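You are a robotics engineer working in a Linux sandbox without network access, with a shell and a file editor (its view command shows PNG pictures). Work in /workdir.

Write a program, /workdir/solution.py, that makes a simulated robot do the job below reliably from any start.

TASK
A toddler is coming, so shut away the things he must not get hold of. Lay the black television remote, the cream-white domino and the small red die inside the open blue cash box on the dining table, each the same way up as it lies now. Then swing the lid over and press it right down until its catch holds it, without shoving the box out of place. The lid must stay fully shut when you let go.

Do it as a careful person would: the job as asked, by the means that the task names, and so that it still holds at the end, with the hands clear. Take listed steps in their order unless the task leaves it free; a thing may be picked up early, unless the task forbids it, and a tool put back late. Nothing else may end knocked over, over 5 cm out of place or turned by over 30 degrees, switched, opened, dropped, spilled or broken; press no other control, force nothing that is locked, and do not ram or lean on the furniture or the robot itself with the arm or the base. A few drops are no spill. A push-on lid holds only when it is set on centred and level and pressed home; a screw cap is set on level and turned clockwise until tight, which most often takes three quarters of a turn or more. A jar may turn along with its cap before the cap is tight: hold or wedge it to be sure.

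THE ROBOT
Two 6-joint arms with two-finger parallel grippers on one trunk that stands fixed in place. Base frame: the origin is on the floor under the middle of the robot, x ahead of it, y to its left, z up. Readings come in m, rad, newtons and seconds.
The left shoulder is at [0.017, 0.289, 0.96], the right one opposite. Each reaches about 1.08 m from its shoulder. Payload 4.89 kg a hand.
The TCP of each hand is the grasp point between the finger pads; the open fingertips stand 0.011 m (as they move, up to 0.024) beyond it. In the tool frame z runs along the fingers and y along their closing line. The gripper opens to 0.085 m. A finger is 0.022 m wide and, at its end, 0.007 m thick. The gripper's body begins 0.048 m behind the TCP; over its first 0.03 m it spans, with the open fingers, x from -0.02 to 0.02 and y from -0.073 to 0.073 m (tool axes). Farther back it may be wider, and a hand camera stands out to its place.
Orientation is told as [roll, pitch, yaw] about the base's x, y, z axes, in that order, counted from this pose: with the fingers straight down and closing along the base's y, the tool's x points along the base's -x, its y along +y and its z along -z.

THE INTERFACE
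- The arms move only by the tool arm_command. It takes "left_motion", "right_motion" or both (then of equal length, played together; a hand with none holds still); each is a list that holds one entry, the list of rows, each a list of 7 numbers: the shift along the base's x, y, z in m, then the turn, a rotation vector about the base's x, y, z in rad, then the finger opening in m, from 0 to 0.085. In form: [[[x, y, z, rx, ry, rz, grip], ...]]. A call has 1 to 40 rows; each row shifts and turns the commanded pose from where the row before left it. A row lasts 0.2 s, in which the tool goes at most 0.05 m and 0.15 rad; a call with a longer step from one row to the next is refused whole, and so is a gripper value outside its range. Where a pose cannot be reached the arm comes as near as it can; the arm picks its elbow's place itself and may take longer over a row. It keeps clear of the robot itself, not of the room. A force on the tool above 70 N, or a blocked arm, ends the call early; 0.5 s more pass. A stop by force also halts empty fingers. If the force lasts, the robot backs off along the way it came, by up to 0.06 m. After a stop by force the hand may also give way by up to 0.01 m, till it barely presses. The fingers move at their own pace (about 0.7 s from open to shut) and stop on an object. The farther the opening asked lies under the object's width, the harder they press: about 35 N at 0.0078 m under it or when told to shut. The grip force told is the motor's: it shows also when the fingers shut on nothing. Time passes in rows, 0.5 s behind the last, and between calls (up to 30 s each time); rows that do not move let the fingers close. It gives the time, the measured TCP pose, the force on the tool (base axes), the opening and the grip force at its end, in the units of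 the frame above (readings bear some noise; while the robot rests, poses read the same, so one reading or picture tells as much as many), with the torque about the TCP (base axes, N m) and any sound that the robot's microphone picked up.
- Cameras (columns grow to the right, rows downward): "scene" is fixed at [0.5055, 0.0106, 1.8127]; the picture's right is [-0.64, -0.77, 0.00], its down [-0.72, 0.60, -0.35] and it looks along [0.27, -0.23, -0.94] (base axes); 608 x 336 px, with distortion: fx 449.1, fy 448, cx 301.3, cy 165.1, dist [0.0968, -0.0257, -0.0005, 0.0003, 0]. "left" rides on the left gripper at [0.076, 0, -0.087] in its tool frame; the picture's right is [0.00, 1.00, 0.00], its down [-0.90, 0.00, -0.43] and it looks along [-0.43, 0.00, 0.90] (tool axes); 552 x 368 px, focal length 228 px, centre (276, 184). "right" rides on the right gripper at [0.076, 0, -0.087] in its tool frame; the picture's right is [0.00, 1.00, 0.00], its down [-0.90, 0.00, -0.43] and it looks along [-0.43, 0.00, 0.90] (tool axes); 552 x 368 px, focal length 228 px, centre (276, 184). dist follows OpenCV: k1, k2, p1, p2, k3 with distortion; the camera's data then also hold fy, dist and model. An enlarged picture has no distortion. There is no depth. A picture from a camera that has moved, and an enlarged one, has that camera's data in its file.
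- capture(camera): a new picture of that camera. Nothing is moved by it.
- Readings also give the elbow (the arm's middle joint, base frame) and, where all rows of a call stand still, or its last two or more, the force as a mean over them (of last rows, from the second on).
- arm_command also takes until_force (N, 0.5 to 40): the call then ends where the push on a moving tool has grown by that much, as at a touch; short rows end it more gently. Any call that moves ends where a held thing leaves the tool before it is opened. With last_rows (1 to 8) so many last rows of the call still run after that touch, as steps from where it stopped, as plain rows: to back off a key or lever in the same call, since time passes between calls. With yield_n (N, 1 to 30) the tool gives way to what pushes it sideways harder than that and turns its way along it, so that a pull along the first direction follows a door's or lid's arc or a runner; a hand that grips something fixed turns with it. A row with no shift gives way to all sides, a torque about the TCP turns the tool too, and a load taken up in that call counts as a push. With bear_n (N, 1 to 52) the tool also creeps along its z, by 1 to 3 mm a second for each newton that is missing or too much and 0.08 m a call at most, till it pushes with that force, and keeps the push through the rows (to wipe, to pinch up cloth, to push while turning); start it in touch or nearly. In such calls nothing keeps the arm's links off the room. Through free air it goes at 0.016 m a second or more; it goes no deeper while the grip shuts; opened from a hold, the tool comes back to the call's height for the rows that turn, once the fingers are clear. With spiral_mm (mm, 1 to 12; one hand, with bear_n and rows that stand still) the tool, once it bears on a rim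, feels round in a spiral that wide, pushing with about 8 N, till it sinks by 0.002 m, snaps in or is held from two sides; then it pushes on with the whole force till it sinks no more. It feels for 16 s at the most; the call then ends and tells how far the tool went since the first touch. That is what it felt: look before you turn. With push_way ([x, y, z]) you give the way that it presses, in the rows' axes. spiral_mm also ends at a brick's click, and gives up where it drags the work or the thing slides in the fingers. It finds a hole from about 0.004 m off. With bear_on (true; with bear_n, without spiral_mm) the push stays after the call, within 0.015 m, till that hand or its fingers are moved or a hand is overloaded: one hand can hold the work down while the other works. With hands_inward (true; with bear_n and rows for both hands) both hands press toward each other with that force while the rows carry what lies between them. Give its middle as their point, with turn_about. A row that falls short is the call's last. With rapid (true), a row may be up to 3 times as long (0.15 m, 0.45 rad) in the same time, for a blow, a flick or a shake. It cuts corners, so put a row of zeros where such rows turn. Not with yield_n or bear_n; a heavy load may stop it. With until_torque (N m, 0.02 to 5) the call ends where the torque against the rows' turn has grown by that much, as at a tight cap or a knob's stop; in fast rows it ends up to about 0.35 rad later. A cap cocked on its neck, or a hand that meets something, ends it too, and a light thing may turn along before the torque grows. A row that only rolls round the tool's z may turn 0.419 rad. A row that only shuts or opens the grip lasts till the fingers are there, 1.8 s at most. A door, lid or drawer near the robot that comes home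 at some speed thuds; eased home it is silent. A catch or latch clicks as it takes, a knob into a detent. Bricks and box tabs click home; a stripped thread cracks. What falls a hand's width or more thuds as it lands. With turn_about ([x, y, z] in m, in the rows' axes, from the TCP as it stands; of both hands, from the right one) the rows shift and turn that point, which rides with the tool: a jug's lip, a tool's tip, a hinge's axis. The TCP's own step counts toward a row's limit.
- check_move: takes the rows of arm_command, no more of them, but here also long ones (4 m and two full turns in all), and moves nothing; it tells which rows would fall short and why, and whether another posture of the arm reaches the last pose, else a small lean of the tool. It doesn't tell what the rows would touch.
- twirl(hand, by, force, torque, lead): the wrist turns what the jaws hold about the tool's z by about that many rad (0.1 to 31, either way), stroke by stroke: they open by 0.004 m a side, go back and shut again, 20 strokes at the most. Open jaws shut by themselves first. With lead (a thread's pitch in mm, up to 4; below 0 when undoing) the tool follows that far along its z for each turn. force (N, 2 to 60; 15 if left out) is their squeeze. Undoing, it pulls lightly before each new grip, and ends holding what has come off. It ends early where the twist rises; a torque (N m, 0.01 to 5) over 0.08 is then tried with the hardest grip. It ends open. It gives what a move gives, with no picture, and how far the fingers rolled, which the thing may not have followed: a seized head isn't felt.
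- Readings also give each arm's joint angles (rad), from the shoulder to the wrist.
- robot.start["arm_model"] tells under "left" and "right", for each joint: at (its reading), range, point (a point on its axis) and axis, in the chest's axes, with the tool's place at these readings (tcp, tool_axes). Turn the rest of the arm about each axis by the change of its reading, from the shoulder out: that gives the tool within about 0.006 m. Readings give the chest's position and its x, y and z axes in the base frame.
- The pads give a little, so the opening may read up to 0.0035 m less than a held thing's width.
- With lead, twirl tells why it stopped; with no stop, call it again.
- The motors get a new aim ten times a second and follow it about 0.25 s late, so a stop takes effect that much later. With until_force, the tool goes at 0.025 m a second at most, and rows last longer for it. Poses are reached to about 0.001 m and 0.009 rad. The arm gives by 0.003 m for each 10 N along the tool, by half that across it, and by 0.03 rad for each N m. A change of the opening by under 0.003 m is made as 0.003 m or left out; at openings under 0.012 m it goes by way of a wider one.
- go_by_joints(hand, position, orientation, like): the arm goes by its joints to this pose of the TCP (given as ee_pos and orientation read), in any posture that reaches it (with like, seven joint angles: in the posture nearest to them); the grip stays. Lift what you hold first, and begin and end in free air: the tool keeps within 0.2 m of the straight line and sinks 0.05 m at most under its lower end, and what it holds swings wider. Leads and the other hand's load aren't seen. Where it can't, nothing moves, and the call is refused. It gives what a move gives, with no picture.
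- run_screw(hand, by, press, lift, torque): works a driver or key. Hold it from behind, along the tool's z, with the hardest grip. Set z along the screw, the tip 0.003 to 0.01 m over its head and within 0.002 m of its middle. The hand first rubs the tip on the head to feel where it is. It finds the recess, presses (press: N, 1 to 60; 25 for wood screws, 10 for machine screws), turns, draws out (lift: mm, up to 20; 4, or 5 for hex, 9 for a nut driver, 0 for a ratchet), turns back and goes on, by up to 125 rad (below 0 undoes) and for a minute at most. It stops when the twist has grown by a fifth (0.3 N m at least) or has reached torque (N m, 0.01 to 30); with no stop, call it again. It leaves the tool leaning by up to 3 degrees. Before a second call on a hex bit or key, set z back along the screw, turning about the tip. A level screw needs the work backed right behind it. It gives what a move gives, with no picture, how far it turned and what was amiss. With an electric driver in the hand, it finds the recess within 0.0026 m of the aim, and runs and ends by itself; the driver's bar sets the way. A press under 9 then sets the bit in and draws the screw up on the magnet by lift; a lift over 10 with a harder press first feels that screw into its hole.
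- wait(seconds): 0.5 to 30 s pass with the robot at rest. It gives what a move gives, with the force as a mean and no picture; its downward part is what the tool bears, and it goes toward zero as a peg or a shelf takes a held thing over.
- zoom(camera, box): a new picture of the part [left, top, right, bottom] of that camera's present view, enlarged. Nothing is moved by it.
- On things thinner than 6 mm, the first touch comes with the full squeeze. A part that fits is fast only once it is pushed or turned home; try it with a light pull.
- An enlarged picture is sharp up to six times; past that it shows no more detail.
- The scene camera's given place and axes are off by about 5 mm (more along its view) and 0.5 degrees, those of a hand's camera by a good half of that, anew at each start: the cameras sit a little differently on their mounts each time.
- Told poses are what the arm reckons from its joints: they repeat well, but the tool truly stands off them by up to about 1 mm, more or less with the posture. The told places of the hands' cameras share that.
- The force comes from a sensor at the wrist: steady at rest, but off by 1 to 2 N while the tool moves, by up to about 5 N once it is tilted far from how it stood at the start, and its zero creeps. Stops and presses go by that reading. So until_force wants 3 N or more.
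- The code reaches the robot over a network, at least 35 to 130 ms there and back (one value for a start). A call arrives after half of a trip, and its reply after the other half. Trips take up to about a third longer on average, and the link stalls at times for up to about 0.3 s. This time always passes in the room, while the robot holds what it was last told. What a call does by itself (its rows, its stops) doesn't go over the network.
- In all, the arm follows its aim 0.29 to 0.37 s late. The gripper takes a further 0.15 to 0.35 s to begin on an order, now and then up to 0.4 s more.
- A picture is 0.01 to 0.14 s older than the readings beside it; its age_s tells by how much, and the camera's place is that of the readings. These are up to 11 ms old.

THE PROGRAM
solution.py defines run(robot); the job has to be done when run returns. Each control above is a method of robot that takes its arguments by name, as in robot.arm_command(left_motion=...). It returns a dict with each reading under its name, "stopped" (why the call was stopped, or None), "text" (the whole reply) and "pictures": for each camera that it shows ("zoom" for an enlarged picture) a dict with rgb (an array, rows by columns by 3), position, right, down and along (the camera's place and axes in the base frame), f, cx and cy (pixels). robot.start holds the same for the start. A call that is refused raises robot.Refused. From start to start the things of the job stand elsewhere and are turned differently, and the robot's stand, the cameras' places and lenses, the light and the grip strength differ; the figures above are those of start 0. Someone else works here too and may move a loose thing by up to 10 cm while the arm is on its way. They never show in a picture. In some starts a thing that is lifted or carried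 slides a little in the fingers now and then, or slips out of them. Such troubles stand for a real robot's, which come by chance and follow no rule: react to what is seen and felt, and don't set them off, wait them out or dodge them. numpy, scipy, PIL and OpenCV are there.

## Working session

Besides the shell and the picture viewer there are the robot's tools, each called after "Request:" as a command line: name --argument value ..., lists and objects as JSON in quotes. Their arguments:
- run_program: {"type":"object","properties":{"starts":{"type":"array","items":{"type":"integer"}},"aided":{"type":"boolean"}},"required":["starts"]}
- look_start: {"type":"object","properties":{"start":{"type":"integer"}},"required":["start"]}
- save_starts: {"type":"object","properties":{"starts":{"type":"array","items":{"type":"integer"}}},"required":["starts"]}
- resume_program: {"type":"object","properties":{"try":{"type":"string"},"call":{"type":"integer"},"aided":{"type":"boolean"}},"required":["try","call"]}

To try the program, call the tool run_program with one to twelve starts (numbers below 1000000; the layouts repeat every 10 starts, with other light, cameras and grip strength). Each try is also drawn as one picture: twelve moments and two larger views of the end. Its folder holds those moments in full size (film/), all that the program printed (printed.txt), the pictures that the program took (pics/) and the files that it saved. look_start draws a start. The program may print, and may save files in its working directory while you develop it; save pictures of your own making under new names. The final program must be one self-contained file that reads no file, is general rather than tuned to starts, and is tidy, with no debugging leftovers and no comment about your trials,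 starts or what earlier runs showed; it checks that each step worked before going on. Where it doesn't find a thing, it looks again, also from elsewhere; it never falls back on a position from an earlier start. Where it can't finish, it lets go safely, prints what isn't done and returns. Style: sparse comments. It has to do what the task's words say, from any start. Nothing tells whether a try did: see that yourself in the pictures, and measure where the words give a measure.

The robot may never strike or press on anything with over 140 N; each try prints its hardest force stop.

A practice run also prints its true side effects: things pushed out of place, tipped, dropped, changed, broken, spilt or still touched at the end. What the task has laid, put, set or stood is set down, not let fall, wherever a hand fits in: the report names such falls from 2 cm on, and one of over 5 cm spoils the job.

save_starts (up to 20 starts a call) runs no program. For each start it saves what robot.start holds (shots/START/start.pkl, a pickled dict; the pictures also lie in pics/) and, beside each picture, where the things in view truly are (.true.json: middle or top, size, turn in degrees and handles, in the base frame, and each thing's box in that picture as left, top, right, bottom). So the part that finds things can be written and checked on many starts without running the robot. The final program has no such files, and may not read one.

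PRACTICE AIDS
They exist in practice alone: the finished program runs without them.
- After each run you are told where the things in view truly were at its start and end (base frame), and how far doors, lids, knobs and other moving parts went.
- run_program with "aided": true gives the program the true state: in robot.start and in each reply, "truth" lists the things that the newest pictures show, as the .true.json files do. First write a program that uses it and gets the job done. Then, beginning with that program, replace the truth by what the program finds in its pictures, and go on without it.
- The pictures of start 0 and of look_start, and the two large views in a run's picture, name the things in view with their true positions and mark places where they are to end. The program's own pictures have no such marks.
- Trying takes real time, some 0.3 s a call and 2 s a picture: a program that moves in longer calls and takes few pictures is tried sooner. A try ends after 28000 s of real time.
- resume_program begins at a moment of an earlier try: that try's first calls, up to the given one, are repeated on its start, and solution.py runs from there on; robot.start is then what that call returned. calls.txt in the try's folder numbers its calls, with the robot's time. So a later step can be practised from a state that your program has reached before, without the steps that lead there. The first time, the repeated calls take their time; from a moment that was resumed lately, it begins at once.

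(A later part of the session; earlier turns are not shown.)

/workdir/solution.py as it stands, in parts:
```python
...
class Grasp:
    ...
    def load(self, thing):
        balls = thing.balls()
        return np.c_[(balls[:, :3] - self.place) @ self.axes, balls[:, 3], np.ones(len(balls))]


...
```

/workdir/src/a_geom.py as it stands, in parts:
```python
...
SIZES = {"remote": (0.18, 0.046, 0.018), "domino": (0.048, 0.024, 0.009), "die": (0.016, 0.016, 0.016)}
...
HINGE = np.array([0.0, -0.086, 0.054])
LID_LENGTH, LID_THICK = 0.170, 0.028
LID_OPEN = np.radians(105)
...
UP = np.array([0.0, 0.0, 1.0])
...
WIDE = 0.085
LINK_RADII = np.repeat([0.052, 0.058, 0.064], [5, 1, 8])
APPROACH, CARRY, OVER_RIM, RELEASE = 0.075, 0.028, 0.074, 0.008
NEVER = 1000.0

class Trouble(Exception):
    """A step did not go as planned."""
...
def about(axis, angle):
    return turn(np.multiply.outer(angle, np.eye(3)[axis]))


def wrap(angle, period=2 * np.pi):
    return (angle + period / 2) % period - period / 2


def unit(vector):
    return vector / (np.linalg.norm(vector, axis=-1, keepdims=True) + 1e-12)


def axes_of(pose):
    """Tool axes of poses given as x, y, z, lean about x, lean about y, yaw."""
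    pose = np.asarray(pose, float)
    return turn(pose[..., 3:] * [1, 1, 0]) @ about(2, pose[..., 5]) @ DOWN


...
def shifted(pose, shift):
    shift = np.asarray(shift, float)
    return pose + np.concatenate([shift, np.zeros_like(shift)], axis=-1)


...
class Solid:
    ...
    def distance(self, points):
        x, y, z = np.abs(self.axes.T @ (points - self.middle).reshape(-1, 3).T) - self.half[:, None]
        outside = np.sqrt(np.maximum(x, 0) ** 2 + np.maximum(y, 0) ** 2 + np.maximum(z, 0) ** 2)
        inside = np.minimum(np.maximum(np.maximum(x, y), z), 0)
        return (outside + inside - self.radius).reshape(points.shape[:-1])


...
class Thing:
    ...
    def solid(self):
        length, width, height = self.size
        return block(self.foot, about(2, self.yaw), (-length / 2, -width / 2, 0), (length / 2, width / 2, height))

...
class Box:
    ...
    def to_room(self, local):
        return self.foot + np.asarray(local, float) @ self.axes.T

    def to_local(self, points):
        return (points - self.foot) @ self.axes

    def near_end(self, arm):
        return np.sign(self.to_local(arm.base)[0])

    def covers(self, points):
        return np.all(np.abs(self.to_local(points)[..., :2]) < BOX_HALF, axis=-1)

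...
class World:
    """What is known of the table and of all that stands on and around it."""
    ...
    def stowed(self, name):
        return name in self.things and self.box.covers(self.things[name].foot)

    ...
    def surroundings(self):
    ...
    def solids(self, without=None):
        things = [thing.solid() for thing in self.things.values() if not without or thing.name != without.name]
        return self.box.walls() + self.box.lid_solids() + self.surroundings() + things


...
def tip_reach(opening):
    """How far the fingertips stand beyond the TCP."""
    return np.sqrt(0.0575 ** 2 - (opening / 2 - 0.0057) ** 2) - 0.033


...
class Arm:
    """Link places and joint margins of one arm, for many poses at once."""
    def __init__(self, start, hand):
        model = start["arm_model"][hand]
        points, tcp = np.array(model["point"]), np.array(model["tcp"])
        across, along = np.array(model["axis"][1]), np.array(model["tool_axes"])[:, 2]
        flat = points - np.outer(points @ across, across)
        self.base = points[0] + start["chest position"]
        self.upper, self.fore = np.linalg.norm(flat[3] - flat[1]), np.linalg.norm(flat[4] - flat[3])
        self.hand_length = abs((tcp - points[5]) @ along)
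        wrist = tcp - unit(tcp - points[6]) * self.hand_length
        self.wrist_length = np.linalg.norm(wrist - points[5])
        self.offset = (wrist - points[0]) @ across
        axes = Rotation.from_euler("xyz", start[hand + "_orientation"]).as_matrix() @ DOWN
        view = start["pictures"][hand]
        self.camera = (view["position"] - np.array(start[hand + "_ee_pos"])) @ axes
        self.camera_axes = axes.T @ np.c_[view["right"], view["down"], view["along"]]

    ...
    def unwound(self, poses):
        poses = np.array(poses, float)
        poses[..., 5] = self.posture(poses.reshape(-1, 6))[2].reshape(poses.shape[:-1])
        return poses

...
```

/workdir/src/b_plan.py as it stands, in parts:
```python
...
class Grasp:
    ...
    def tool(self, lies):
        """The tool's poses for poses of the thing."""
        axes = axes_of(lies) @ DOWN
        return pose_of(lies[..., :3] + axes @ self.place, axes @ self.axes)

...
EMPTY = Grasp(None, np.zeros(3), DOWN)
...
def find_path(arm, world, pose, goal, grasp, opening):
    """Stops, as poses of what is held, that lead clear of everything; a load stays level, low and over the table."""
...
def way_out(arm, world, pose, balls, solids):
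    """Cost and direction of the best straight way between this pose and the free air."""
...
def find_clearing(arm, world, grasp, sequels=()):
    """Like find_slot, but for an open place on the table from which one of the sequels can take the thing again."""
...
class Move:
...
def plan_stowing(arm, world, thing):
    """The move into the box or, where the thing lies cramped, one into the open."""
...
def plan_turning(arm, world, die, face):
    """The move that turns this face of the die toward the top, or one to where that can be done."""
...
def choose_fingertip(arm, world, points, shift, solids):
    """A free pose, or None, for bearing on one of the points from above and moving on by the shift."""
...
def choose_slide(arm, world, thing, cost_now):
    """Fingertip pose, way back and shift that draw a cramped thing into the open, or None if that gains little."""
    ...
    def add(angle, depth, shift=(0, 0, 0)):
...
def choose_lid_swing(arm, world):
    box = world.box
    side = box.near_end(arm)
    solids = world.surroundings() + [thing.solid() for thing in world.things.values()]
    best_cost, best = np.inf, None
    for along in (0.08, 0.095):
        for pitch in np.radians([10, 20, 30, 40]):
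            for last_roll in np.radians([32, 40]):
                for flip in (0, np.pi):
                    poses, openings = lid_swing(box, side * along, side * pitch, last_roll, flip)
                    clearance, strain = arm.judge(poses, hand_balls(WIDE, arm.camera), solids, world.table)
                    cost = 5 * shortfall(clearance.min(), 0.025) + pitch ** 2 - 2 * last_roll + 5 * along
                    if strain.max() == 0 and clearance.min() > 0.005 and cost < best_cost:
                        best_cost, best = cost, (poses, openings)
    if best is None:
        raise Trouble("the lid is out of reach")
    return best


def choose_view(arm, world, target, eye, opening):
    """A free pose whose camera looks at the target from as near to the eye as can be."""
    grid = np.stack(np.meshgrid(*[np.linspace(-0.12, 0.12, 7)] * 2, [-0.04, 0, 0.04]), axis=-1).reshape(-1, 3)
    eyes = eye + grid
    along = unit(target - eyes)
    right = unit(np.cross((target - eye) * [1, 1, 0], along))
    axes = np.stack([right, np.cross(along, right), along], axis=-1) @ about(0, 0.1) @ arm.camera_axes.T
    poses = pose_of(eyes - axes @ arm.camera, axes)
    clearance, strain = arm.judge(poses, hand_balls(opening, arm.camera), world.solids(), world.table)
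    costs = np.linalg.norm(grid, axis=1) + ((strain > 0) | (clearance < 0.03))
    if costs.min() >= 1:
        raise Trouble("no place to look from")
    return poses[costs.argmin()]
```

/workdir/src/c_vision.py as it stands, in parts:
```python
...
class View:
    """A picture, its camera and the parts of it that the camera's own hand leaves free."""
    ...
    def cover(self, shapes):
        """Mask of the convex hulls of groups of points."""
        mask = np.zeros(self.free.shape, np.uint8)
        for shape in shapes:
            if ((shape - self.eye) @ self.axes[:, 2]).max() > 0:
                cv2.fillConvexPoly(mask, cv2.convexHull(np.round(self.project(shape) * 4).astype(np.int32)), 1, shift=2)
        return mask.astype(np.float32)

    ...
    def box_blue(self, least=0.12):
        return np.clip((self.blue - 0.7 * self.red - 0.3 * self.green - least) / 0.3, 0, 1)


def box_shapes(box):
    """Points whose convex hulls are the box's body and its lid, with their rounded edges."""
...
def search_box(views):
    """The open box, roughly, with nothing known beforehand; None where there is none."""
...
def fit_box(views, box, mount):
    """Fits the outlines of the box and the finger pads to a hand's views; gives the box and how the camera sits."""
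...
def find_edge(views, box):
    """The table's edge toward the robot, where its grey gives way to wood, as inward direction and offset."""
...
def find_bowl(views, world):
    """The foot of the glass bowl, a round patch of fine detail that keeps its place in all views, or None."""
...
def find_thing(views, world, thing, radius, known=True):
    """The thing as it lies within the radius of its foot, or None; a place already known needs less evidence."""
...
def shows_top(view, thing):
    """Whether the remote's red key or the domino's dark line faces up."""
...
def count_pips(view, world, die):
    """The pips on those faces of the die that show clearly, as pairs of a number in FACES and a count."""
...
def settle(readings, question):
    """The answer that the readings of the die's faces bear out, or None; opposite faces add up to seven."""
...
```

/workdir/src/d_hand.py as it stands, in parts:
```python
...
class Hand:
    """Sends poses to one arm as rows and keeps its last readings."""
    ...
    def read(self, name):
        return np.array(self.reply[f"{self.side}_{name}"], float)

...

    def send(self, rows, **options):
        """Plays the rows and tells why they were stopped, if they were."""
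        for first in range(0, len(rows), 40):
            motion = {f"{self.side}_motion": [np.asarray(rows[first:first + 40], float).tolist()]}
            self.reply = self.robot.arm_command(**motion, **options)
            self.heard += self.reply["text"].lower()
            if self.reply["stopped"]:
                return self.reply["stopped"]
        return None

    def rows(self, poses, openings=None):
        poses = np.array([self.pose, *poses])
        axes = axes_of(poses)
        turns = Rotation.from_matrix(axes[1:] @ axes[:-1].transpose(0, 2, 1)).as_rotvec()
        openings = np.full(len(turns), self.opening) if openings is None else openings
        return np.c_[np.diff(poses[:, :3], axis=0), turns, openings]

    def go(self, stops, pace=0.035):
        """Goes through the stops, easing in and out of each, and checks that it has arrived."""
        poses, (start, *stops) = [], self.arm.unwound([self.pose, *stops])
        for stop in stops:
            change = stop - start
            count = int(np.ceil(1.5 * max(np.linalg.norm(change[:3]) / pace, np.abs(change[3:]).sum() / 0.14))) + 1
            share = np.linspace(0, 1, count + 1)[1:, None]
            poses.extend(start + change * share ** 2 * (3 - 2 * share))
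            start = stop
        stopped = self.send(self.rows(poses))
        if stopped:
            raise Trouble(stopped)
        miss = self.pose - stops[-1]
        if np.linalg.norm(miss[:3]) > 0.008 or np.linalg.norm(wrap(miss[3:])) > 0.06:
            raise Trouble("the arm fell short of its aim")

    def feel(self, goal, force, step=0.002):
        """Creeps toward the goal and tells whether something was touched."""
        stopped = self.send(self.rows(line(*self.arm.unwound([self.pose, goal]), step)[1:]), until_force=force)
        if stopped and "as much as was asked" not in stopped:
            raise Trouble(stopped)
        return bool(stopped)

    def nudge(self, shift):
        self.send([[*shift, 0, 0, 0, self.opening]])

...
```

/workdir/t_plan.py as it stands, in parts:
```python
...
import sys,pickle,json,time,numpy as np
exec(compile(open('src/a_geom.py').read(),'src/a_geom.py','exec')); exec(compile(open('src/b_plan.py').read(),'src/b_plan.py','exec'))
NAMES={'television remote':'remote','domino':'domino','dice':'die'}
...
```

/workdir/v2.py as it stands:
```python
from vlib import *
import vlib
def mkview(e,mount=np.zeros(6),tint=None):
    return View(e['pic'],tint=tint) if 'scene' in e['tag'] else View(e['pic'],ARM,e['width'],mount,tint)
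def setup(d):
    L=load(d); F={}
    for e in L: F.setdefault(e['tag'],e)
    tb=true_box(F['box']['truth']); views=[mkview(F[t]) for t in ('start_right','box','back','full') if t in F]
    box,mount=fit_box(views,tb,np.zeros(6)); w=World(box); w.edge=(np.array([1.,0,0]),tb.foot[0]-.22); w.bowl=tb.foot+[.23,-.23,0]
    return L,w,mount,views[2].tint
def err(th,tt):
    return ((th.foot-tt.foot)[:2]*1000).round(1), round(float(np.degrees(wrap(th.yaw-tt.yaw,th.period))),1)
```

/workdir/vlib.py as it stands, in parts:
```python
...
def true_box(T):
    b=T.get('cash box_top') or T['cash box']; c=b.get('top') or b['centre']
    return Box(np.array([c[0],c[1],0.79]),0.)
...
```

```bash
cd /workdir && python - <<'EOF'
s=open('src/d_hand.py').read()
a=s.index('    def go(self'); b=s.index('    def feel(')
s=s[:a]+'''    def follow(self, stops, pace, grasp=EMPTY):
        """Takes what is held through the stops, easing in and out of each, and checks that it arrives."""
        for start, stop in zip(stops, stops[1:]):
            change = stop - start
            count = int(np.ceil(1.5 * max(np.linalg.norm(change[:3]) / pace, np.abs(change[3:]).sum() / 0.13))) + 1
            share = np.linspace(0, 1, count + 1)[1:, None]
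            poses = grasp.tool(start + change * share ** 2 * (3 - 2 * share))
            stopped = self.send(self.rows(poses))
            miss = self.pose - poses[-1]
            if stopped or np.linalg.norm(miss[:3]) > 0.008 or np.linalg.norm(wrap(miss[3:])) > 0.06:
                raise Trouble(stopped or "the arm fell short of its aim")

    def go(self, goal, pace=0.02):
        self.follow(self.arm.unwound([self.pose, goal]), pace)

'''+s[b:]
a=s.index('    def nudge(')
s=s[:a]+'''    def nudge(self, shift, rows=1, **options):
        return self.send([[*np.divide(shift, rows), 0, 0, 0, self.opening]] * rows, **options)

    def grip(self, opening):
        self.opening = float(np.clip(opening, 0, WIDE))
        self.nudge(0 * UP, 3)

    def picture(self, point=None, half=0.0):
        """A picture from the hand's camera; with a point, enlarged to show that far round it."""
        if point is None:
            return self.robot.capture(camera=self.side)["pictures"][self.side]
        lens, pose = self.robot.start["pictures"][self.side], self.pose
        x, y, z = ((point - pose[:3]) @ axes_of(pose) - self.arm.camera) @ self.arm.camera_axes
        size = np.array(lens["rgb"].shape[1::-1])
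        reach = size * np.clip(half * lens["f"] / z / size[1], 0.085, 0.5)
        middle = np.clip(np.array([x, y]) / z * lens["f"] + [lens["cx"], lens["cy"]], reach, size - reach)
        return self.robot.zoom(camera=self.side, box=[int(v) for v in (*middle - reach, *middle + reach)])["pictures"]["zoom"]
'''
open('src/d_hand.py','w').write(s)

s=open('src/b_plan.py').read()
s+='''

def sight_lines(arm, world, thing):
    """Places from which the thing is in plain sight: a steep one, then slanting ones, those on the robot's side first."""
    toward = unit((arm.base - thing.foot) * [1, 1, 0])
    headings = about(2, thing.yaw + np.radians(np.arange(0, 360, 45)))[:, :, 0]
    headings = headings[np.argsort(-headings @ toward - 0.7 * (np.arange(8) % 2))]
    offsets = [0.08 * toward + 0.27 * UP, *(0.19 * (headings + UP)), *(0.1 * headings[:3] + 0.27 * UP)]
    for offset in offsets:
        ray = thing.foot + UP * thing.size[2] + np.outer(np.linspace(0.02, 1, 50), offset)
        if min(solid.distance(ray).min() for solid in world.solids(thing)) > 0.004:
            yield thing.foot + offset
'''
open('src/b_plan.py','w').write(s)
EOF
cat > src/e_job.py <<'EOF'


# ---------------------------------------------------------------- the job

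# Camera places and what they look at, in the box's frame, for a robot at its -x end.
OVER_BOX = ((-0.13, 0.02, 0.33), (0, 0.02, 0.02))
BEFORE_LID = ((-0.1, 0.2, 0.36), (-0.02, -0.03, 0.04))
SURVEY = [((-0.26, -0.1, 0.5), (0.02, -0.1, 0)), BEFORE_LID, OVER_BOX, ((-0.2, -0.3, 0.38), (0.04, -0.28, 0)),
          ((-0.05, -0.25, 0.46), (0.22, -0.25, 0)), ((-0.08, -0.44, 0.33), (0, -0.2, 0.02))]
SEARCH = [((-0.1, -0.55, 0.33), (-0.03, -0.5, 0)), ((-0.28, -0.2, 0.26), (0.02, -0.14, 0)),
          ((-0.28, 0.0, 0.28), (-0.1, 0, 0)), ((0.02, 0.1, 0.4), (0.1, 0, 0)), ((-0.12, 0.3, 0.36), (-0.03, 0.2, 0))]


class Job:
    def __init__(self, robot):
        self.robot = robot
        self.hand = self.world = self.tint = self.missed = None
        self.mount = np.zeros(6)
        self.held = EMPTY
        self.unsure = True
        self.way_up = {}
        self.shaken = set()
        self.latched = False

    # Looking

    def begin(self):
        """Finds the box, takes the hand on the side of its hinge and moves the other one out of the way."""
        hands, pictures = [Hand(self.robot, side) for side in ("left", "right")], dict(self.robot.start["pictures"])
        for reach, spread, lean in ((0.4, 0.0, 0.3), (0.45, 0.2, 0.6), (0.5, -0.1, 0.5), (None,) * 3):
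            box = search_box([View(pictures["scene"])] + [View(pictures[hand.side], hand.arm) for hand in hands])
            if box:
                break
            if reach is None:
                raise Trouble("the cash box is not to be found")
            for hand in hands:
                hand.go(hand.aloft(reach, spread, lean), 0.035)
                pictures[hand.side] = hand.picture()
            pictures["scene"] = self.robot.capture(camera="scene")["pictures"]["scene"]
        self.hand, idle = sorted(hands, key=lambda hand: box.to_local(hand.arm.base)[1])
        idle.go(idle.aloft(0.4, 0.21, 0.0), 0.035)
        self.world = World(box)

    def travel(self, goal):
        hand, held = self.hand, self.held
        stops = find_path(hand.arm, self.world, hand.pose, goal, held, held.width or hand.opening)
        hand.follow(stops, 0.02 if held.thing else 0.035, held)

    def view(self, point=None, half=0.0):
        return View(self.hand.picture(point, half), self.hand.arm, self.hand.width, self.mount, self.tint)

    def looks(self, stations, half=None):
        """Views from those of the stations, pairs of a camera place and a target, that the hand can get to."""
        for eye, target in stations:
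            pose = choose_view(self.hand.arm, self.world, target, eye, WIDE)
            if pose is not None:
                self.hand.opening = WIDE
                self.travel(pose)
                yield self.view(target, half) if half else self.view()

    def round_box(self, stations, half=None):
        box = self.world.box
        return self.looks(box.to_room(np.multiply(stations, [-box.near_end(self.hand.arm), 1, 1])), half)

    def close_looks(self, name):
        """Close views of the thing from one side after another, with the thing as each shows it."""
        thing = self.world.things[name]
        stations = [(eye, thing.foot) for eye in sight_lines(self.hand.arm, self.world, thing)]
        for view in self.looks(stations, 0.03 + thing.size[0] / 2):
            seen = find_thing([view], self.world, self.world.things[name], 0.02)
            if seen:
                yield view, seen

    def survey(self):
        """Finds the box and all that lies round it afresh."""
        world, views = self.world, list(self.round_box(SURVEY))
        world.box, self.mount = fit_box(views, search_box(views[:3]) or world.box, self.mount)
        if world.edge is None:
            self.tint = np.median([view.tint for view in views], axis=0)
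            world.edge = find_edge(views, world.box)
        world.bowl = find_bowl(views, world)
        further, missing = self.round_box(SEARCH), list(SIZES)
        while True:
            for name in list(missing):
                known = world.things.pop(name, None)
                thing = find_thing(views, world, known or Thing(name, world.box.foot, 0.0, SIZES[name]), 0.6, bool(known))
                if thing:
                    world.things[name] = thing
                    missing.remove(name)
            if not missing or not (view := next(further, None)):
                break
            views.append(view)
        self.unsure = False
        for name, thing in world.things.items():
            if name not in self.way_up:
                self.way_up[name] = self.read_die(lambda faces: faces[0])[0] if name == "die" else self.face_up(name, views)

    def face_up(self, name, views):
        return any(shows_top(view, self.world.things[name]) for view in views)

    def read_die(self, question):
        """Looks at the die until its pips settle the question; gives the answer, or None, and the readings."""
        readings = []
        for view, die in self.close_looks("die"):
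            self.world.things["die"] = die
            readings += count_pips(view, self.world, die)
            if settle(readings, question) is not None:
                break
        return settle(readings, question), readings

    def confirm(self, thing):
        """The thing as it is seen just before it is touched."""
        seen = find_thing([self.view(thing.foot, 0.03 + thing.size[0] / 2)], self.world, thing, 0.02)
        if seen:
            shift, along = seen.foot - thing.foot, about(2, thing.yaw)[:, 0]
            if thing.long and abs(shift @ along) < 0.025:
                shift -= along * (shift @ along)
            if np.linalg.norm(shift) + abs(seen.yaw - thing.yaw) * (thing.size[0] - thing.size[1]) / 2 < 0.008:
                return replace(thing, foot=thing.foot + shift)
        # A thing that this view misses a second time, though the survey finds it in the same place, is there.
        if self.missed and np.linalg.norm(self.missed.foot - thing.foot) < 0.006:
            return thing
        self.missed = thing
        raise Trouble(f"the {thing.name} is not where it was")

    def check_box(self):
        """Checks that all that has been laid in the box lies there."""
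        world = self.world
        views = list(self.round_box([OVER_BOX], 0.14))
        for name in filter(world.stowed, SIZES):
            seen = find_thing(views, world, world.things.pop(name), 0.02)
            if seen is None:
                raise Trouble(f"the {name} is not to be seen in the box")
            world.things[name] = seen

    # Handling

    def holding(self):
        return self.held.thing is not None and self.hand.width > self.held.width - 0.005

    def take(self, grasp):
        """Feels for the table on both sides of the thing, grips it just above that and lifts it a little."""
        hand, thing = self.hand, grasp.thing
        hand.opening = grasp.opening
        self.travel(shifted(grasp.holding(thing.foot, thing.yaw + grasp.skew), grasp.way * APPROACH))
        thing = self.confirm(thing)
        pose = grasp.holding(thing.foot, thing.yaw + grasp.skew)
        if hand.feel(shifted(pose, grasp.way * HOVER), 6, 0.005):
            raise Trouble(f"something is in the way to the {thing.name}")
        self.confirm(thing)
        rise = grasp.gap - axes_of(pose)[2, 2] * (tip_reach(grasp.width) - tip_reach(grasp.opening))
        touched = hand.feel(shifted(pose, UP * 0.002), 5, 0.004) or hand.feel(shifted(pose, -UP * (rise + 0.008)), 4, 0.001)
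        if not touched or hand.pose[2] + rise > pose[2] + 0.006:
            raise Trouble(f"the fingers did not find the table beside the {thing.name}")
        hand.nudge(UP * rise, 2)
        hand.grip(grasp.width - SQUEEZE)
        if not -0.004 < hand.width - grasp.width < 0.008:
            self.shaken.add(thing.name)
            raise Trouble(f"the {thing.name} is not rightly between the fingers")
        self.held = grasp.turned or grasp
        lift = APPROACH if self.world.box.covers(thing.foot) else min(CARRY / grasp.way[2], APPROACH)
        hand.go(shifted(pose, grasp.way * lift), 0.015)

    def lay(self, goal):
        """Carries what is held to the goal and lets go once it rests there."""
        hand, pose = self.hand, self.held.holding(goal.foot, goal.yaw)
        self.travel(shifted(pose, UP * (OVER_RIM if self.world.box.covers(goal.foot) else CARRY)))
        touched = hand.feel(shifted(pose, UP * 0.005), 4, 0.004) or hand.feel(shifted(pose, -UP * 0.008), 3, 0.001)
        if goal.long and 0.004 < hand.pose[2] - pose[2] < 0.024:
            # One end has sunk in the fingers; a light push lays the remote flat.
            hand.feel(shifted(pose, -UP * 0.003), 8, 0.001)
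        if not self.holding():
            raise Trouble(f"the {goal.name} has slipped out")
        if not touched or hand.pose[2] - pose[2] > 0.011:
            raise Trouble(f"the {goal.name} does not come to rest where it should")
        hand.nudge(UP * 0.001)
        hand.grip(hand.width + RELEASE)
        self.held, self.world.things[goal.name] = EMPTY, goal
        hand.go(shifted(pose, UP * OVER_RIM))

    def slide(self, thing, pose, back, shift):
        """Draws the thing over the table under a fingertip."""
        hand = self.hand
        hand.grip(0)
        self.travel(shifted(pose, back))
        pose = shifted(pose, self.confirm(thing).foot - thing.foot)
        if hand.feel(shifted(pose, UP * 0.008), 5, 0.004) or not hand.feel(shifted(pose, -UP * 0.006), 3, 0.001):
            raise Trouble(f"the fingertip did not find the {thing.name}")
        self.shaken.add(thing.name)
        hand.nudge(shift, round(np.linalg.norm(shift) / 0.005), bear_n=4, push_way=[0, 0, -1])
        hand.go(shifted(hand.pose, back))
        self.unsure = True

    def withdraw(self):
        hand, held = self.hand, self.held
        balls = held.balls(hand.arm, hand.width)
        way = way_out(hand.arm, self.world, hand.pose, balls, self.world.solids(held.thing))[1]
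        hand.nudge(way * (CARRY if held.thing else APPROACH), 8)

    def recover(self, trouble):
        """Lays down what is still held and takes the hand out of the way."""
        print(f"Setback: {trouble}")
        hand, name = self.hand, self.held.thing and self.held.thing.name
        self.unsure = True
        if name:
            self.shaken.add(name)
            self.world.things.pop(name, None)
        if self.holding():
            try:
                self.withdraw()
                return self.lay(find_clearing(hand.arm, self.world, self.held)[1])
            except Trouble:
                if self.holding():
                    hand.nudge(-UP * 0.3, 80, until_force=4)
        self.held = EMPTY
        hand.grip(hand.width + RELEASE)
        self.withdraw()

    # The steps

    def wrong_face(self, name):
        """For a thing that may have tumbled: 0 if it lies the right way up, else the face that has to come up."""
        wanted = self.way_up[name]
        if name != "die":
            return 0 if not wanted or any(shows_top(*look) for look in self.close_looks(name)) else 5
        if wanted is None:
            return 0
        face, readings = self.read_die(lambda faces: faces.index(wanted))
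        return 5 if face is None else face

    def advance(self, name):
        """Makes the next move with the thing; tells whether there was one to make."""
        arm, world = self.hand.arm, self.world
        if name not in world.things:
            self.unsure = True
            return False
        face = self.wrong_face(name) if name in self.shaken else 0
        thing = world.things[name]
        if face:
            move = plan_turning(arm, world, thing, face) if name == "die" else Move()
        else:
            self.shaken.discard(name)
            if world.stowed(name):
                return True
            move = plan_stowing(arm, world, thing)
        if not move.grasp or move.grasp.cost > 6:
            if slide := choose_slide(arm, world, thing, min(move.cost, 12)):
                self.slide(thing, *slide)
                return True
        if not move.grasp:
            return False
        self.take(move.grasp)
        self.lay(move.goal)
        if world.stowed(name):
            self.check_box()
        return True

    def left_out(self):
        return [name for name in SIZES if not self.world or not self.world.stowed(name) or name in self.shaken]

    def fill(self):
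        tries = dict.fromkeys(SIZES, 0)
        while pending := [name for name in self.left_out() if tries[name] < 15]:
            name = min(pending, key=lambda name: tries[name] // 5)
            tries[name] += 1
            try:
                if self.unsure:
                    self.survey()
                if not self.advance(name):
                    tries[name] += 4
            except Trouble as trouble:
                self.recover(trouble)

    def lid_stands(self):
        box = self.world.box
        body, lid = box_shapes(replace(box, lid=LID_OPEN))
        for view in self.round_box([BEFORE_LID, OVER_BOX]):
            region = view.cover([lid]) * (1 - view.cover([body, body + UP * LID_THICK])) * view.free
            if region.sum() > 300:
                return np.vdot(view.box_blue(), region) > 0.5 * region.sum()
        raise Trouble("the lid is not to be seen")

    def swing_lid(self):
        hand = self.hand
        poses, openings = choose_lid_swing(hand.arm, self.world)
        hand.opening, hand.heard = openings[0], ""
        self.travel(poses[0])
        if hand.feel(poses[1], 5, 0.005):
            raise Trouble("a finger has met the lid's edge")
        if stopped := hand.send(hand.rows(poses[2:-1], openings[2:-1])):
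            raise Trouble(stopped)
        hand.opening = openings[-1]
        hand.go(poses[-1])

    def press_lid(self, force):
        """Presses the lid down over its catch and tells whether it stays down when the finger leaves it."""
        hand, box = self.hand, self.world.box
        spot = box.to_room([0.01 * box.near_end(hand.arm), 0.062, HINGE[2] + LID_THICK])
        fingertip = choose_fingertip(hand.arm, self.world, [spot], 0 * UP, self.world.surroundings())
        if fingertip is None:
            raise Trouble("the lid is out of reach")
        pose = fingertip[0]
        hand.grip(0)
        self.travel(shifted(pose, UP * 0.05))
        if not hand.feel(shifted(pose, -UP * 0.008), 3) or hand.pose[2] > pose[2] + 0.02:
            raise Trouble("the lid does not lie on the box")
        depth = hand.pose[2] - pose[2] + force / STIFFNESS
        hand.nudge(-UP * depth, 20)
        pressed = hand.pose[2]
        hand.nudge(UP * (depth + 0.015), 6)
        hand.feel(shifted(pose, -UP * 0.008), 3)
        stays = hand.pose[2] < min(pressed + 0.0012, pose[2] + 0.004) and "click" in hand.heard
        hand.nudge(UP * 0.1, 8)
        return stays

    def shut(self):
        forces = [30, 45, 55]
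        for _ in range(8):
            try:
                if self.lid_stands():
                    self.swing_lid()
                    continue
                self.world.box.lid = 0.05
                self.latched = self.press_lid(forces.pop(0))
                if self.latched or not forces:
                    return
            except Trouble as trouble:
                self.recover(trouble)


def run(robot):
    job = Job(robot)
    try:
        job.begin()
        job.fill()
        if not job.left_out():
            job.shut()
    except (Trouble, robot.Refused) as trouble:
        print(f"Stopped: {trouble}")
    undone = [f"the {name} is not in the box the right way up" for name in job.left_out()]
    undone += ["the lid is not latched"] * (not job.latched)
    print("Not done: " + "; ".join(undone) if undone else "Done: all three things are in the box and its lid is latched.")
EOF
python - <<'EOF'
s=open('/workdir/src/a_geom.py').read()
s=s.replace("APPROACH, CARRY, OVER_RIM, RELEASE = 0.075, 0.028, 0.074, 0.008\n","APPROACH, HOVER, CARRY, OVER_RIM = 0.075, 0.028, 0.028, 0.074\nSQUEEZE, RELEASE = 0.012, 0.008\nSTIFFNESS = 1600\n")
open('/workdir/src/a_geom.py','w').write(s)
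s=open('/workdir/src/b_plan.py').read()
s=s.replace('''    """A free pose whose camera looks at the target from as near to the eye as can be."""''','''    """A free pose, or None, whose camera looks at the target from as near to the eye as can be."""''')
s=s.replace('''    if costs.min() >= 1:
        raise Trouble("no place to look from")
    return poses[costs.argmin()]''','''    return poses[costs.argmin()] if costs.min() < 1 else None''')
open('/workdir/src/b_plan.py','w').write(s)
s=open('/workdir/src/d_hand.py').read()
s=s.replace('''    def send(self''','''    def aloft(self, reach, spread, lean):
        """A pose high in the free air, so far ahead of the shoulder and out to its side."""
        base = self.arm.base
        return np.r_[base + [reach, spread * np.sign(base[1]), 0.28], 0, -lean, 0]

    def send(self''')
open('/workdir/src/d_hand.py','w').write(s)
EOF
cat > src/dev3.py <<'EOF'


# development only
import pickle, time, traceback
_run = run
def run(robot):
    LOG, TEXTS, EV = [], [], []
    class Spy:
        def __init__(s, r): s.r = r; s.start = r.start; s.Refused = r.Refused; s.last = r.start
        def __getattr__(s, n):
            f = getattr(s.r, n)
            def g(**k):
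                x = f(**k); TEXTS.append('### %d %s %s\n%s' % (len(TEXTS) + 1, n, {a: b for a, b in k.items() if 'motion' not in a}, x['text']))
                if n in ('capture', 'zoom'):
                    fn = [fr.name for fr in traceback.extract_stack()]
                    tag = [t for t in ('survey', 'read_die', 'wrong_face', 'confirm', 'check_box', 'lid_stands', 'begin') if t in fn]
                    LOG.append(dict(tag='_'.join(tag), call=len(TEXTS), pic=x['pictures']['zoom' if n == 'zoom' else k['camera']], width=s.last['right_grip_width'], truth=x.get('truth')))
                else: s.last = x
                return x
            return g
    spy = Spy(robot)
    def note(*a): EV.append('%3d %5.0f ' % (len(TEXTS), spy.last['clock']) + ' '.join(str(x) for x in a))
    np.set_printoptions(suppress=True, precision=4, linewidth=200)
    def wrapm(name, before=None, after=None):
        f = getattr(Job, name)
        def g(s, *a):
            if before: note(name, before(s, *a))
            r = f(s, *a)
            if after: note(name, '->', after(s, r))
            return r
        setattr(Job, name, g)
    T = lambda t: t and '%s %s %.0f' % (t.name, t.foot, np.degrees(t.yaw))
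    wrapm('survey', None, lambda s, r: '%s %.3f lid %.1f bowl %s | %s %s' % (s.world.box.foot, s.world.box.yaw, np.degrees(s.world.box.lid), s.world.bowl, [T(t) for t in s.world.things.values()], s.way_up))
    wrapm('confirm', None, lambda s, r: T(r))
    wrapm('read_die', None, lambda s, r: r)
    wrapm('wrong_face', None, lambda s, r: r)
    wrapm('take', lambda s, g: '%s w%.3f o%.3f cost %.1f skew %.1f turn %s pose %s' % (T(g.thing), g.width, g.opening, g.cost, g.skew, bool(g.turned), g.holding(g.thing.foot, g.thing.yaw)), lambda s, r: s.hand.width)
    wrapm('lay', lambda s, g: T(g), lambda s, r: '')
    wrapm('slide', lambda s, t, p, b, sh: '%s %s' % (T(t), sh))
    wrapm('check_box', None, lambda s, r: [T(t) for t in s.world.things.values()])
    wrapm('recover', lambda s, t: '%s pose %s width %.4f' % (t, s.hand.pose, s.hand.width))
    wrapm('lid_stands', None, lambda s, r: r)
    wrapm('press_lid', None, lambda s, r: r)
    feel = Hand.feel
    def feel2(s, goal, *a):
        r = feel(s, goal, *a)
        if r: note('   touch', (s.pose - goal)[:3] * 1000, a, s.read('ft_force'))
        return r
    Hand.feel = feel2
    try: _run(spy)
    finally:
        for t in TEXTS:
            for l in t.split('\n'):
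                if 'leant' in l or 'heard' in l: EV.append(t.split('\n')[0][:20] + l)
                if 'leant' in l: print(t.split('\n')[0][:20], l)
        print('calls', len(TEXTS), 'clock', spy.last['clock'])
        pickle.dump(LOG, open('log.pkl', 'wb')); open('texts.txt', 'w').write('\n'.join(TEXTS)); open('events.txt', 'w').write('\n'.join(EV) + '\n')
EOF
cat > build.sh <<'EOF'
#!/bin/sh
cd /workdir; cat src/a_geom.py src/b_plan.py src/c_vision.py src/d_hand.py src/e_job.py $1 > solution.py; python -m pyflakes solution.py 2>/dev/null; python -c "import solution"
EOF
chmod +x build.sh; ./build.sh src/dev3.py
cat > v13.py <<'EOF'
from v2 import *
for s in range(20):
    st=pickle.load(open(f'shots/{s}/start.pkl','rb')); T={t['name']:t for t in json.load(open(f'shots/{s}/pics/000_scene.true.json'))['things']}
    P=st['pictures']; t=time.time(); b=search_box([View(P['scene'])]+[View(P[h],Arm(st,h)) for h in ('left','right')])
    print(s,b and ((b.foot-[*T['cash box']['top'][:2],.79]).round(3),round(wrap(b.yaw),2)),round(time.time()-t,1))
for d in sorted(glob.glob('runs/010_*')):
    L={e['tag']:e for e in load(d)}; T=L['F']['truth']; tb=true_box(T); views=[mkview(L[t]) for t in 'AEBCFD']; t=time.time()
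    b=search_box(views[:3]); b2,_=fit_box(views,b,np.zeros(6)); print(d[-2:],(b.foot-tb.foot).round(3),round(b.yaw,2),(b2.foot-tb.foot).round(4),round(time.time()-t,1))
EOF
python v13.py
```

```text
0 (array([ 0.011,  0.001, -0.01 ]), np.float64(-0.01)) 0.6
1 (array([0.005, 0.   , 0.   ]), np.float64(-0.0)) 0.6
2 (array([ 0.01 ,  0.005, -0.001]), np.float64(-0.02)) 0.6
3 (array([ 0.002, -0.002,  0.005]), np.float64(0.06)) 0.6
4 (array([ 0.005, -0.002, -0.004]), np.float64(-0.02)) 0.6
5 (array([ 0.013,  0.001, -0.008]), np.float64(0.02)) 0.6
6 (array([ 0.01 ,  0.004, -0.004]), np.float64(0.03)) 0.6
7 (array([ 0.006,  0.003, -0.004]), np.float64(-0.01)) 0.6
8 (array([ 0.01 , -0.001, -0.001]), np.float64(0.01)) 0.6
9 (array([ 0.011,  0.002, -0.009]), np.float64(-0.01)) 0.6
10 (array([-0.001,  0.006,  0.001]), np.float64(0.0)) 0.6
11 (array([ 0.018,  0.01 , -0.01 ]), np.float64(0.0)) 0.6
12 (array([ 0.02 ,  0.004, -0.022]), np.float64(-0.01)) 0.6
13 (array([ 0.004, -0.004,  0.014]), np.float64(0.0)) 0.6
14 (array([ 0.003,  0.002, -0.006]), np.float64(0.0)) 0.6
15 (array([ 0.005, -0.005,  0.006]), np.float64(0.03)) 0.6
16 (array([ 0.014,  0.001, -0.01 ]), np.float64(0.0)) 0.6
17 (array([0.   , 0.002, 0.004]), np.float64(0.02)) 0.6
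18 (array([0.005, 0.   , 0.004]), np.float64(0.0)) 0.6
19 (array([0.001, 0.002, 0.005]), np.float64(0.01)) 0.6
36 [ 0.004  0.001 -0.008] -0.01 [-0.0006 -0.0007 -0.0025] 0.7
37 [0.002 0.003 0.001] -0.01 [-0.0008  0.0011 -0.0008] 0.7
38 [ 0.002 -0.    -0.005] 6.28 [ 0.0001 -0.0012 -0.0029] 0.7
39 [ 0.001 -0.002 -0.005] 6.28 [ 0.0001 -0.0005 -0.0026] 0.7
40 [ 0.001 -0.003  0.002] -0.01 [-0.0001  0.0005 -0.0012] 0.7
41 [ 0.003 -0.001 -0.003] -0.01 [ 0.0004 -0.001  -0.0002] 0.8
42 [ 0.006  0.001 -0.005] -0.01 [ 0.0015 -0.0008 -0.002 ] 0.7
43 [ 0.004 -0.002 -0.005] -0.0 [ 0.0007  0.0005 -0.0015] 0.7
44 [ 0.005  0.001 -0.002] -0.01 [-0.0001  0.0008 -0.0012] 0.8
45 [ 0.007 -0.002 -0.003] -0.0 [ 0.0002 -0.0011 -0.0019] 0.7
46 [ 0.006 -0.002 -0.003] 6.27 [ 0.0007 -0.0011 -0.0008] 0.7
47 [ 0.003 -0.001  0.003] 6.28 [-0.0009  0.0013  0.0008] 0.7
```

Request:
run_program --starts '[50,52]'

```text
start 50: the program ran to its end; ended at 546 s after 218 calls; force stops 0; side effects: none; picture: runs/011_start50/film.png
truly, at the start (base frame, m): television remote middle [0.834, -0.303, 0.799], turned -98.0 degrees; cash box top [0.88, -0.08, 0.794], turned 180.0 degrees; domino middle [0.74, -0.222, 0.794], turned -53.0 degrees; dice middle [0.806, -0.426, 0.798], turned 19.0 degrees; cash box lid middle [0.88, -0.21, 0.924], turned to 105.0 degrees (shut 0.0, open 105.0)
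truly, at the end (base frame, m): television remote middle [0.866, -0.087, 0.803], turned 180.0 degrees; cash box top [0.88, -0.08, 0.794], turned 180.0 degrees; domino middle [0.831, -0.036, 0.798], turned 179.0 degrees; dice middle [0.817, -0.134, 0.802], turned -1.0 degrees; cash box lid middle [0.88, -0.078, 0.866], turned to -0.0 degrees (shut 0.0, open 105.0); television remote channel down key middle [0.864, -0.087, 0.814], slid to -0.0 (shut 0.0, open 0.002); television remote volume key middle [0.897, -0.087, 0.814], slid to -0.0 (shut 0.0, open 0.002); television remote channel up key middle [0.831, -0.087, 0.814], slid to -0.0 (shut 0.0, open 0.002); cash box middle [0.88, -0.08, 0.816], turned 180.0 degrees; television remote power key middle [0.798, -0.087, 0.814], slid to -0.0 (shut 0.0, open 0.002); glass bowl middle [1.11, -0.31, 0.874], turned 180.0 degrees
truly, parts that move: cash box lid turns from 0 (shut) to 105 (open) degrees: 105 at the start, -0 to 105 on the way, -0 at the end; television remote volume key slides from 0 (shut) to 2 (open) mm: -0 at the start, -0 to -0 on the way, -0 at the end; television remote channel down key slides from 0 (shut) to 2 (open) mm: -0 at the start, -0 to -0 on the way, -0 at the end; television remote channel up key slides from 0 (shut) to 2 (open) mm: -0 at the start, -0 to -0 on the way, -0 at the end; television remote power key slides from 0 (shut) to 2 (open) mm: -0 at the start, -0 to -0 on the way, -0 at the end
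Setback: stopped in row 4 (right hand): the held thing left the tool; the commanded pose is now the measured one
Setback: stopped in row 8 (right hand): the held thing left the tool; the commanded pose is now the measured one
Done: all three things are in the box and its lid is latched.
calls 218 clock 545.8

start 52: the program ran to its end; ended at 309 s after 115 calls; force stops 0; side effects: none; picture: runs/011_start52/film.png
truly, at the start (base frame, m): television remote middle [0.741, -0.37, 0.799], turned -45.0 degrees; cash box top [0.88, -0.03, 0.794], turned -180.0 degrees; domino middle [0.943, -0.202, 0.794], turned 93.0 degrees; dice middle [0.978, -0.452, 0.798], turned -130.0 degrees; cash box lid middle [0.88, -0.16, 0.924], turned to 105.0 degrees (shut 0.0, open 105.0)
truly, at the end (base frame, m): television remote middle [0.87, -0.036, 0.803], turned 180.0 degrees; cash box top [0.88, -0.03, 0.794], turned -180.0 degrees; domino middle [0.826, 0.014, 0.798], turned 8.0 degrees; dice middle [0.811, -0.081, 0.802], turned 1.0 degrees; cash box lid middle [0.88, -0.028, 0.866], turned to -0.0 degrees (shut 0.0, open 105.0); television remote channel down key middle [0.868, -0.036, 0.814], slid to -0.0 (shut 0.0, open 0.002); television remote volume key middle [0.901, -0.036, 0.814], slid to -0.0 (shut 0.0, open 0.002); television remote channel up key middle [0.835, -0.036, 0.814], slid to -0.0 (shut 0.0, open 0.002); cash box middle [0.88, -0.03, 0.816], turned -180.0 degrees; television remote power key middle [0.802, -0.036, 0.814], slid to -0.0 (shut 0.0, open 0.002); glass bowl middle [1.11, -0.26, 0.874], turned -180.0 degrees
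truly, parts that move: cash box lid turns from 0 (shut) to 105 (open) degrees: 105 at the start, -0 to 105 on the way, -0 at the end; television remote volume key slides from 0 (shut) to 2 (open) mm: -0 at the start, -0 to -0 on the way, -0 at the end; television remote channel down key slides from 0 (shut) to 2 (open) mm: -0 at the start, -0 to -0 on the way, -0 at the end; television remote channel up key slides from 0 (shut) to 2 (open) mm: -0 at the start, -0 to -0 on the way, -0 at the end; television remote power key slides from 0 (shut) to 2 (open) mm: -0 at the start, -0 to -0 on the way, -0 at the end
Done: all three things are in the box and its lid is latched.
calls 115 clock 308.5
```

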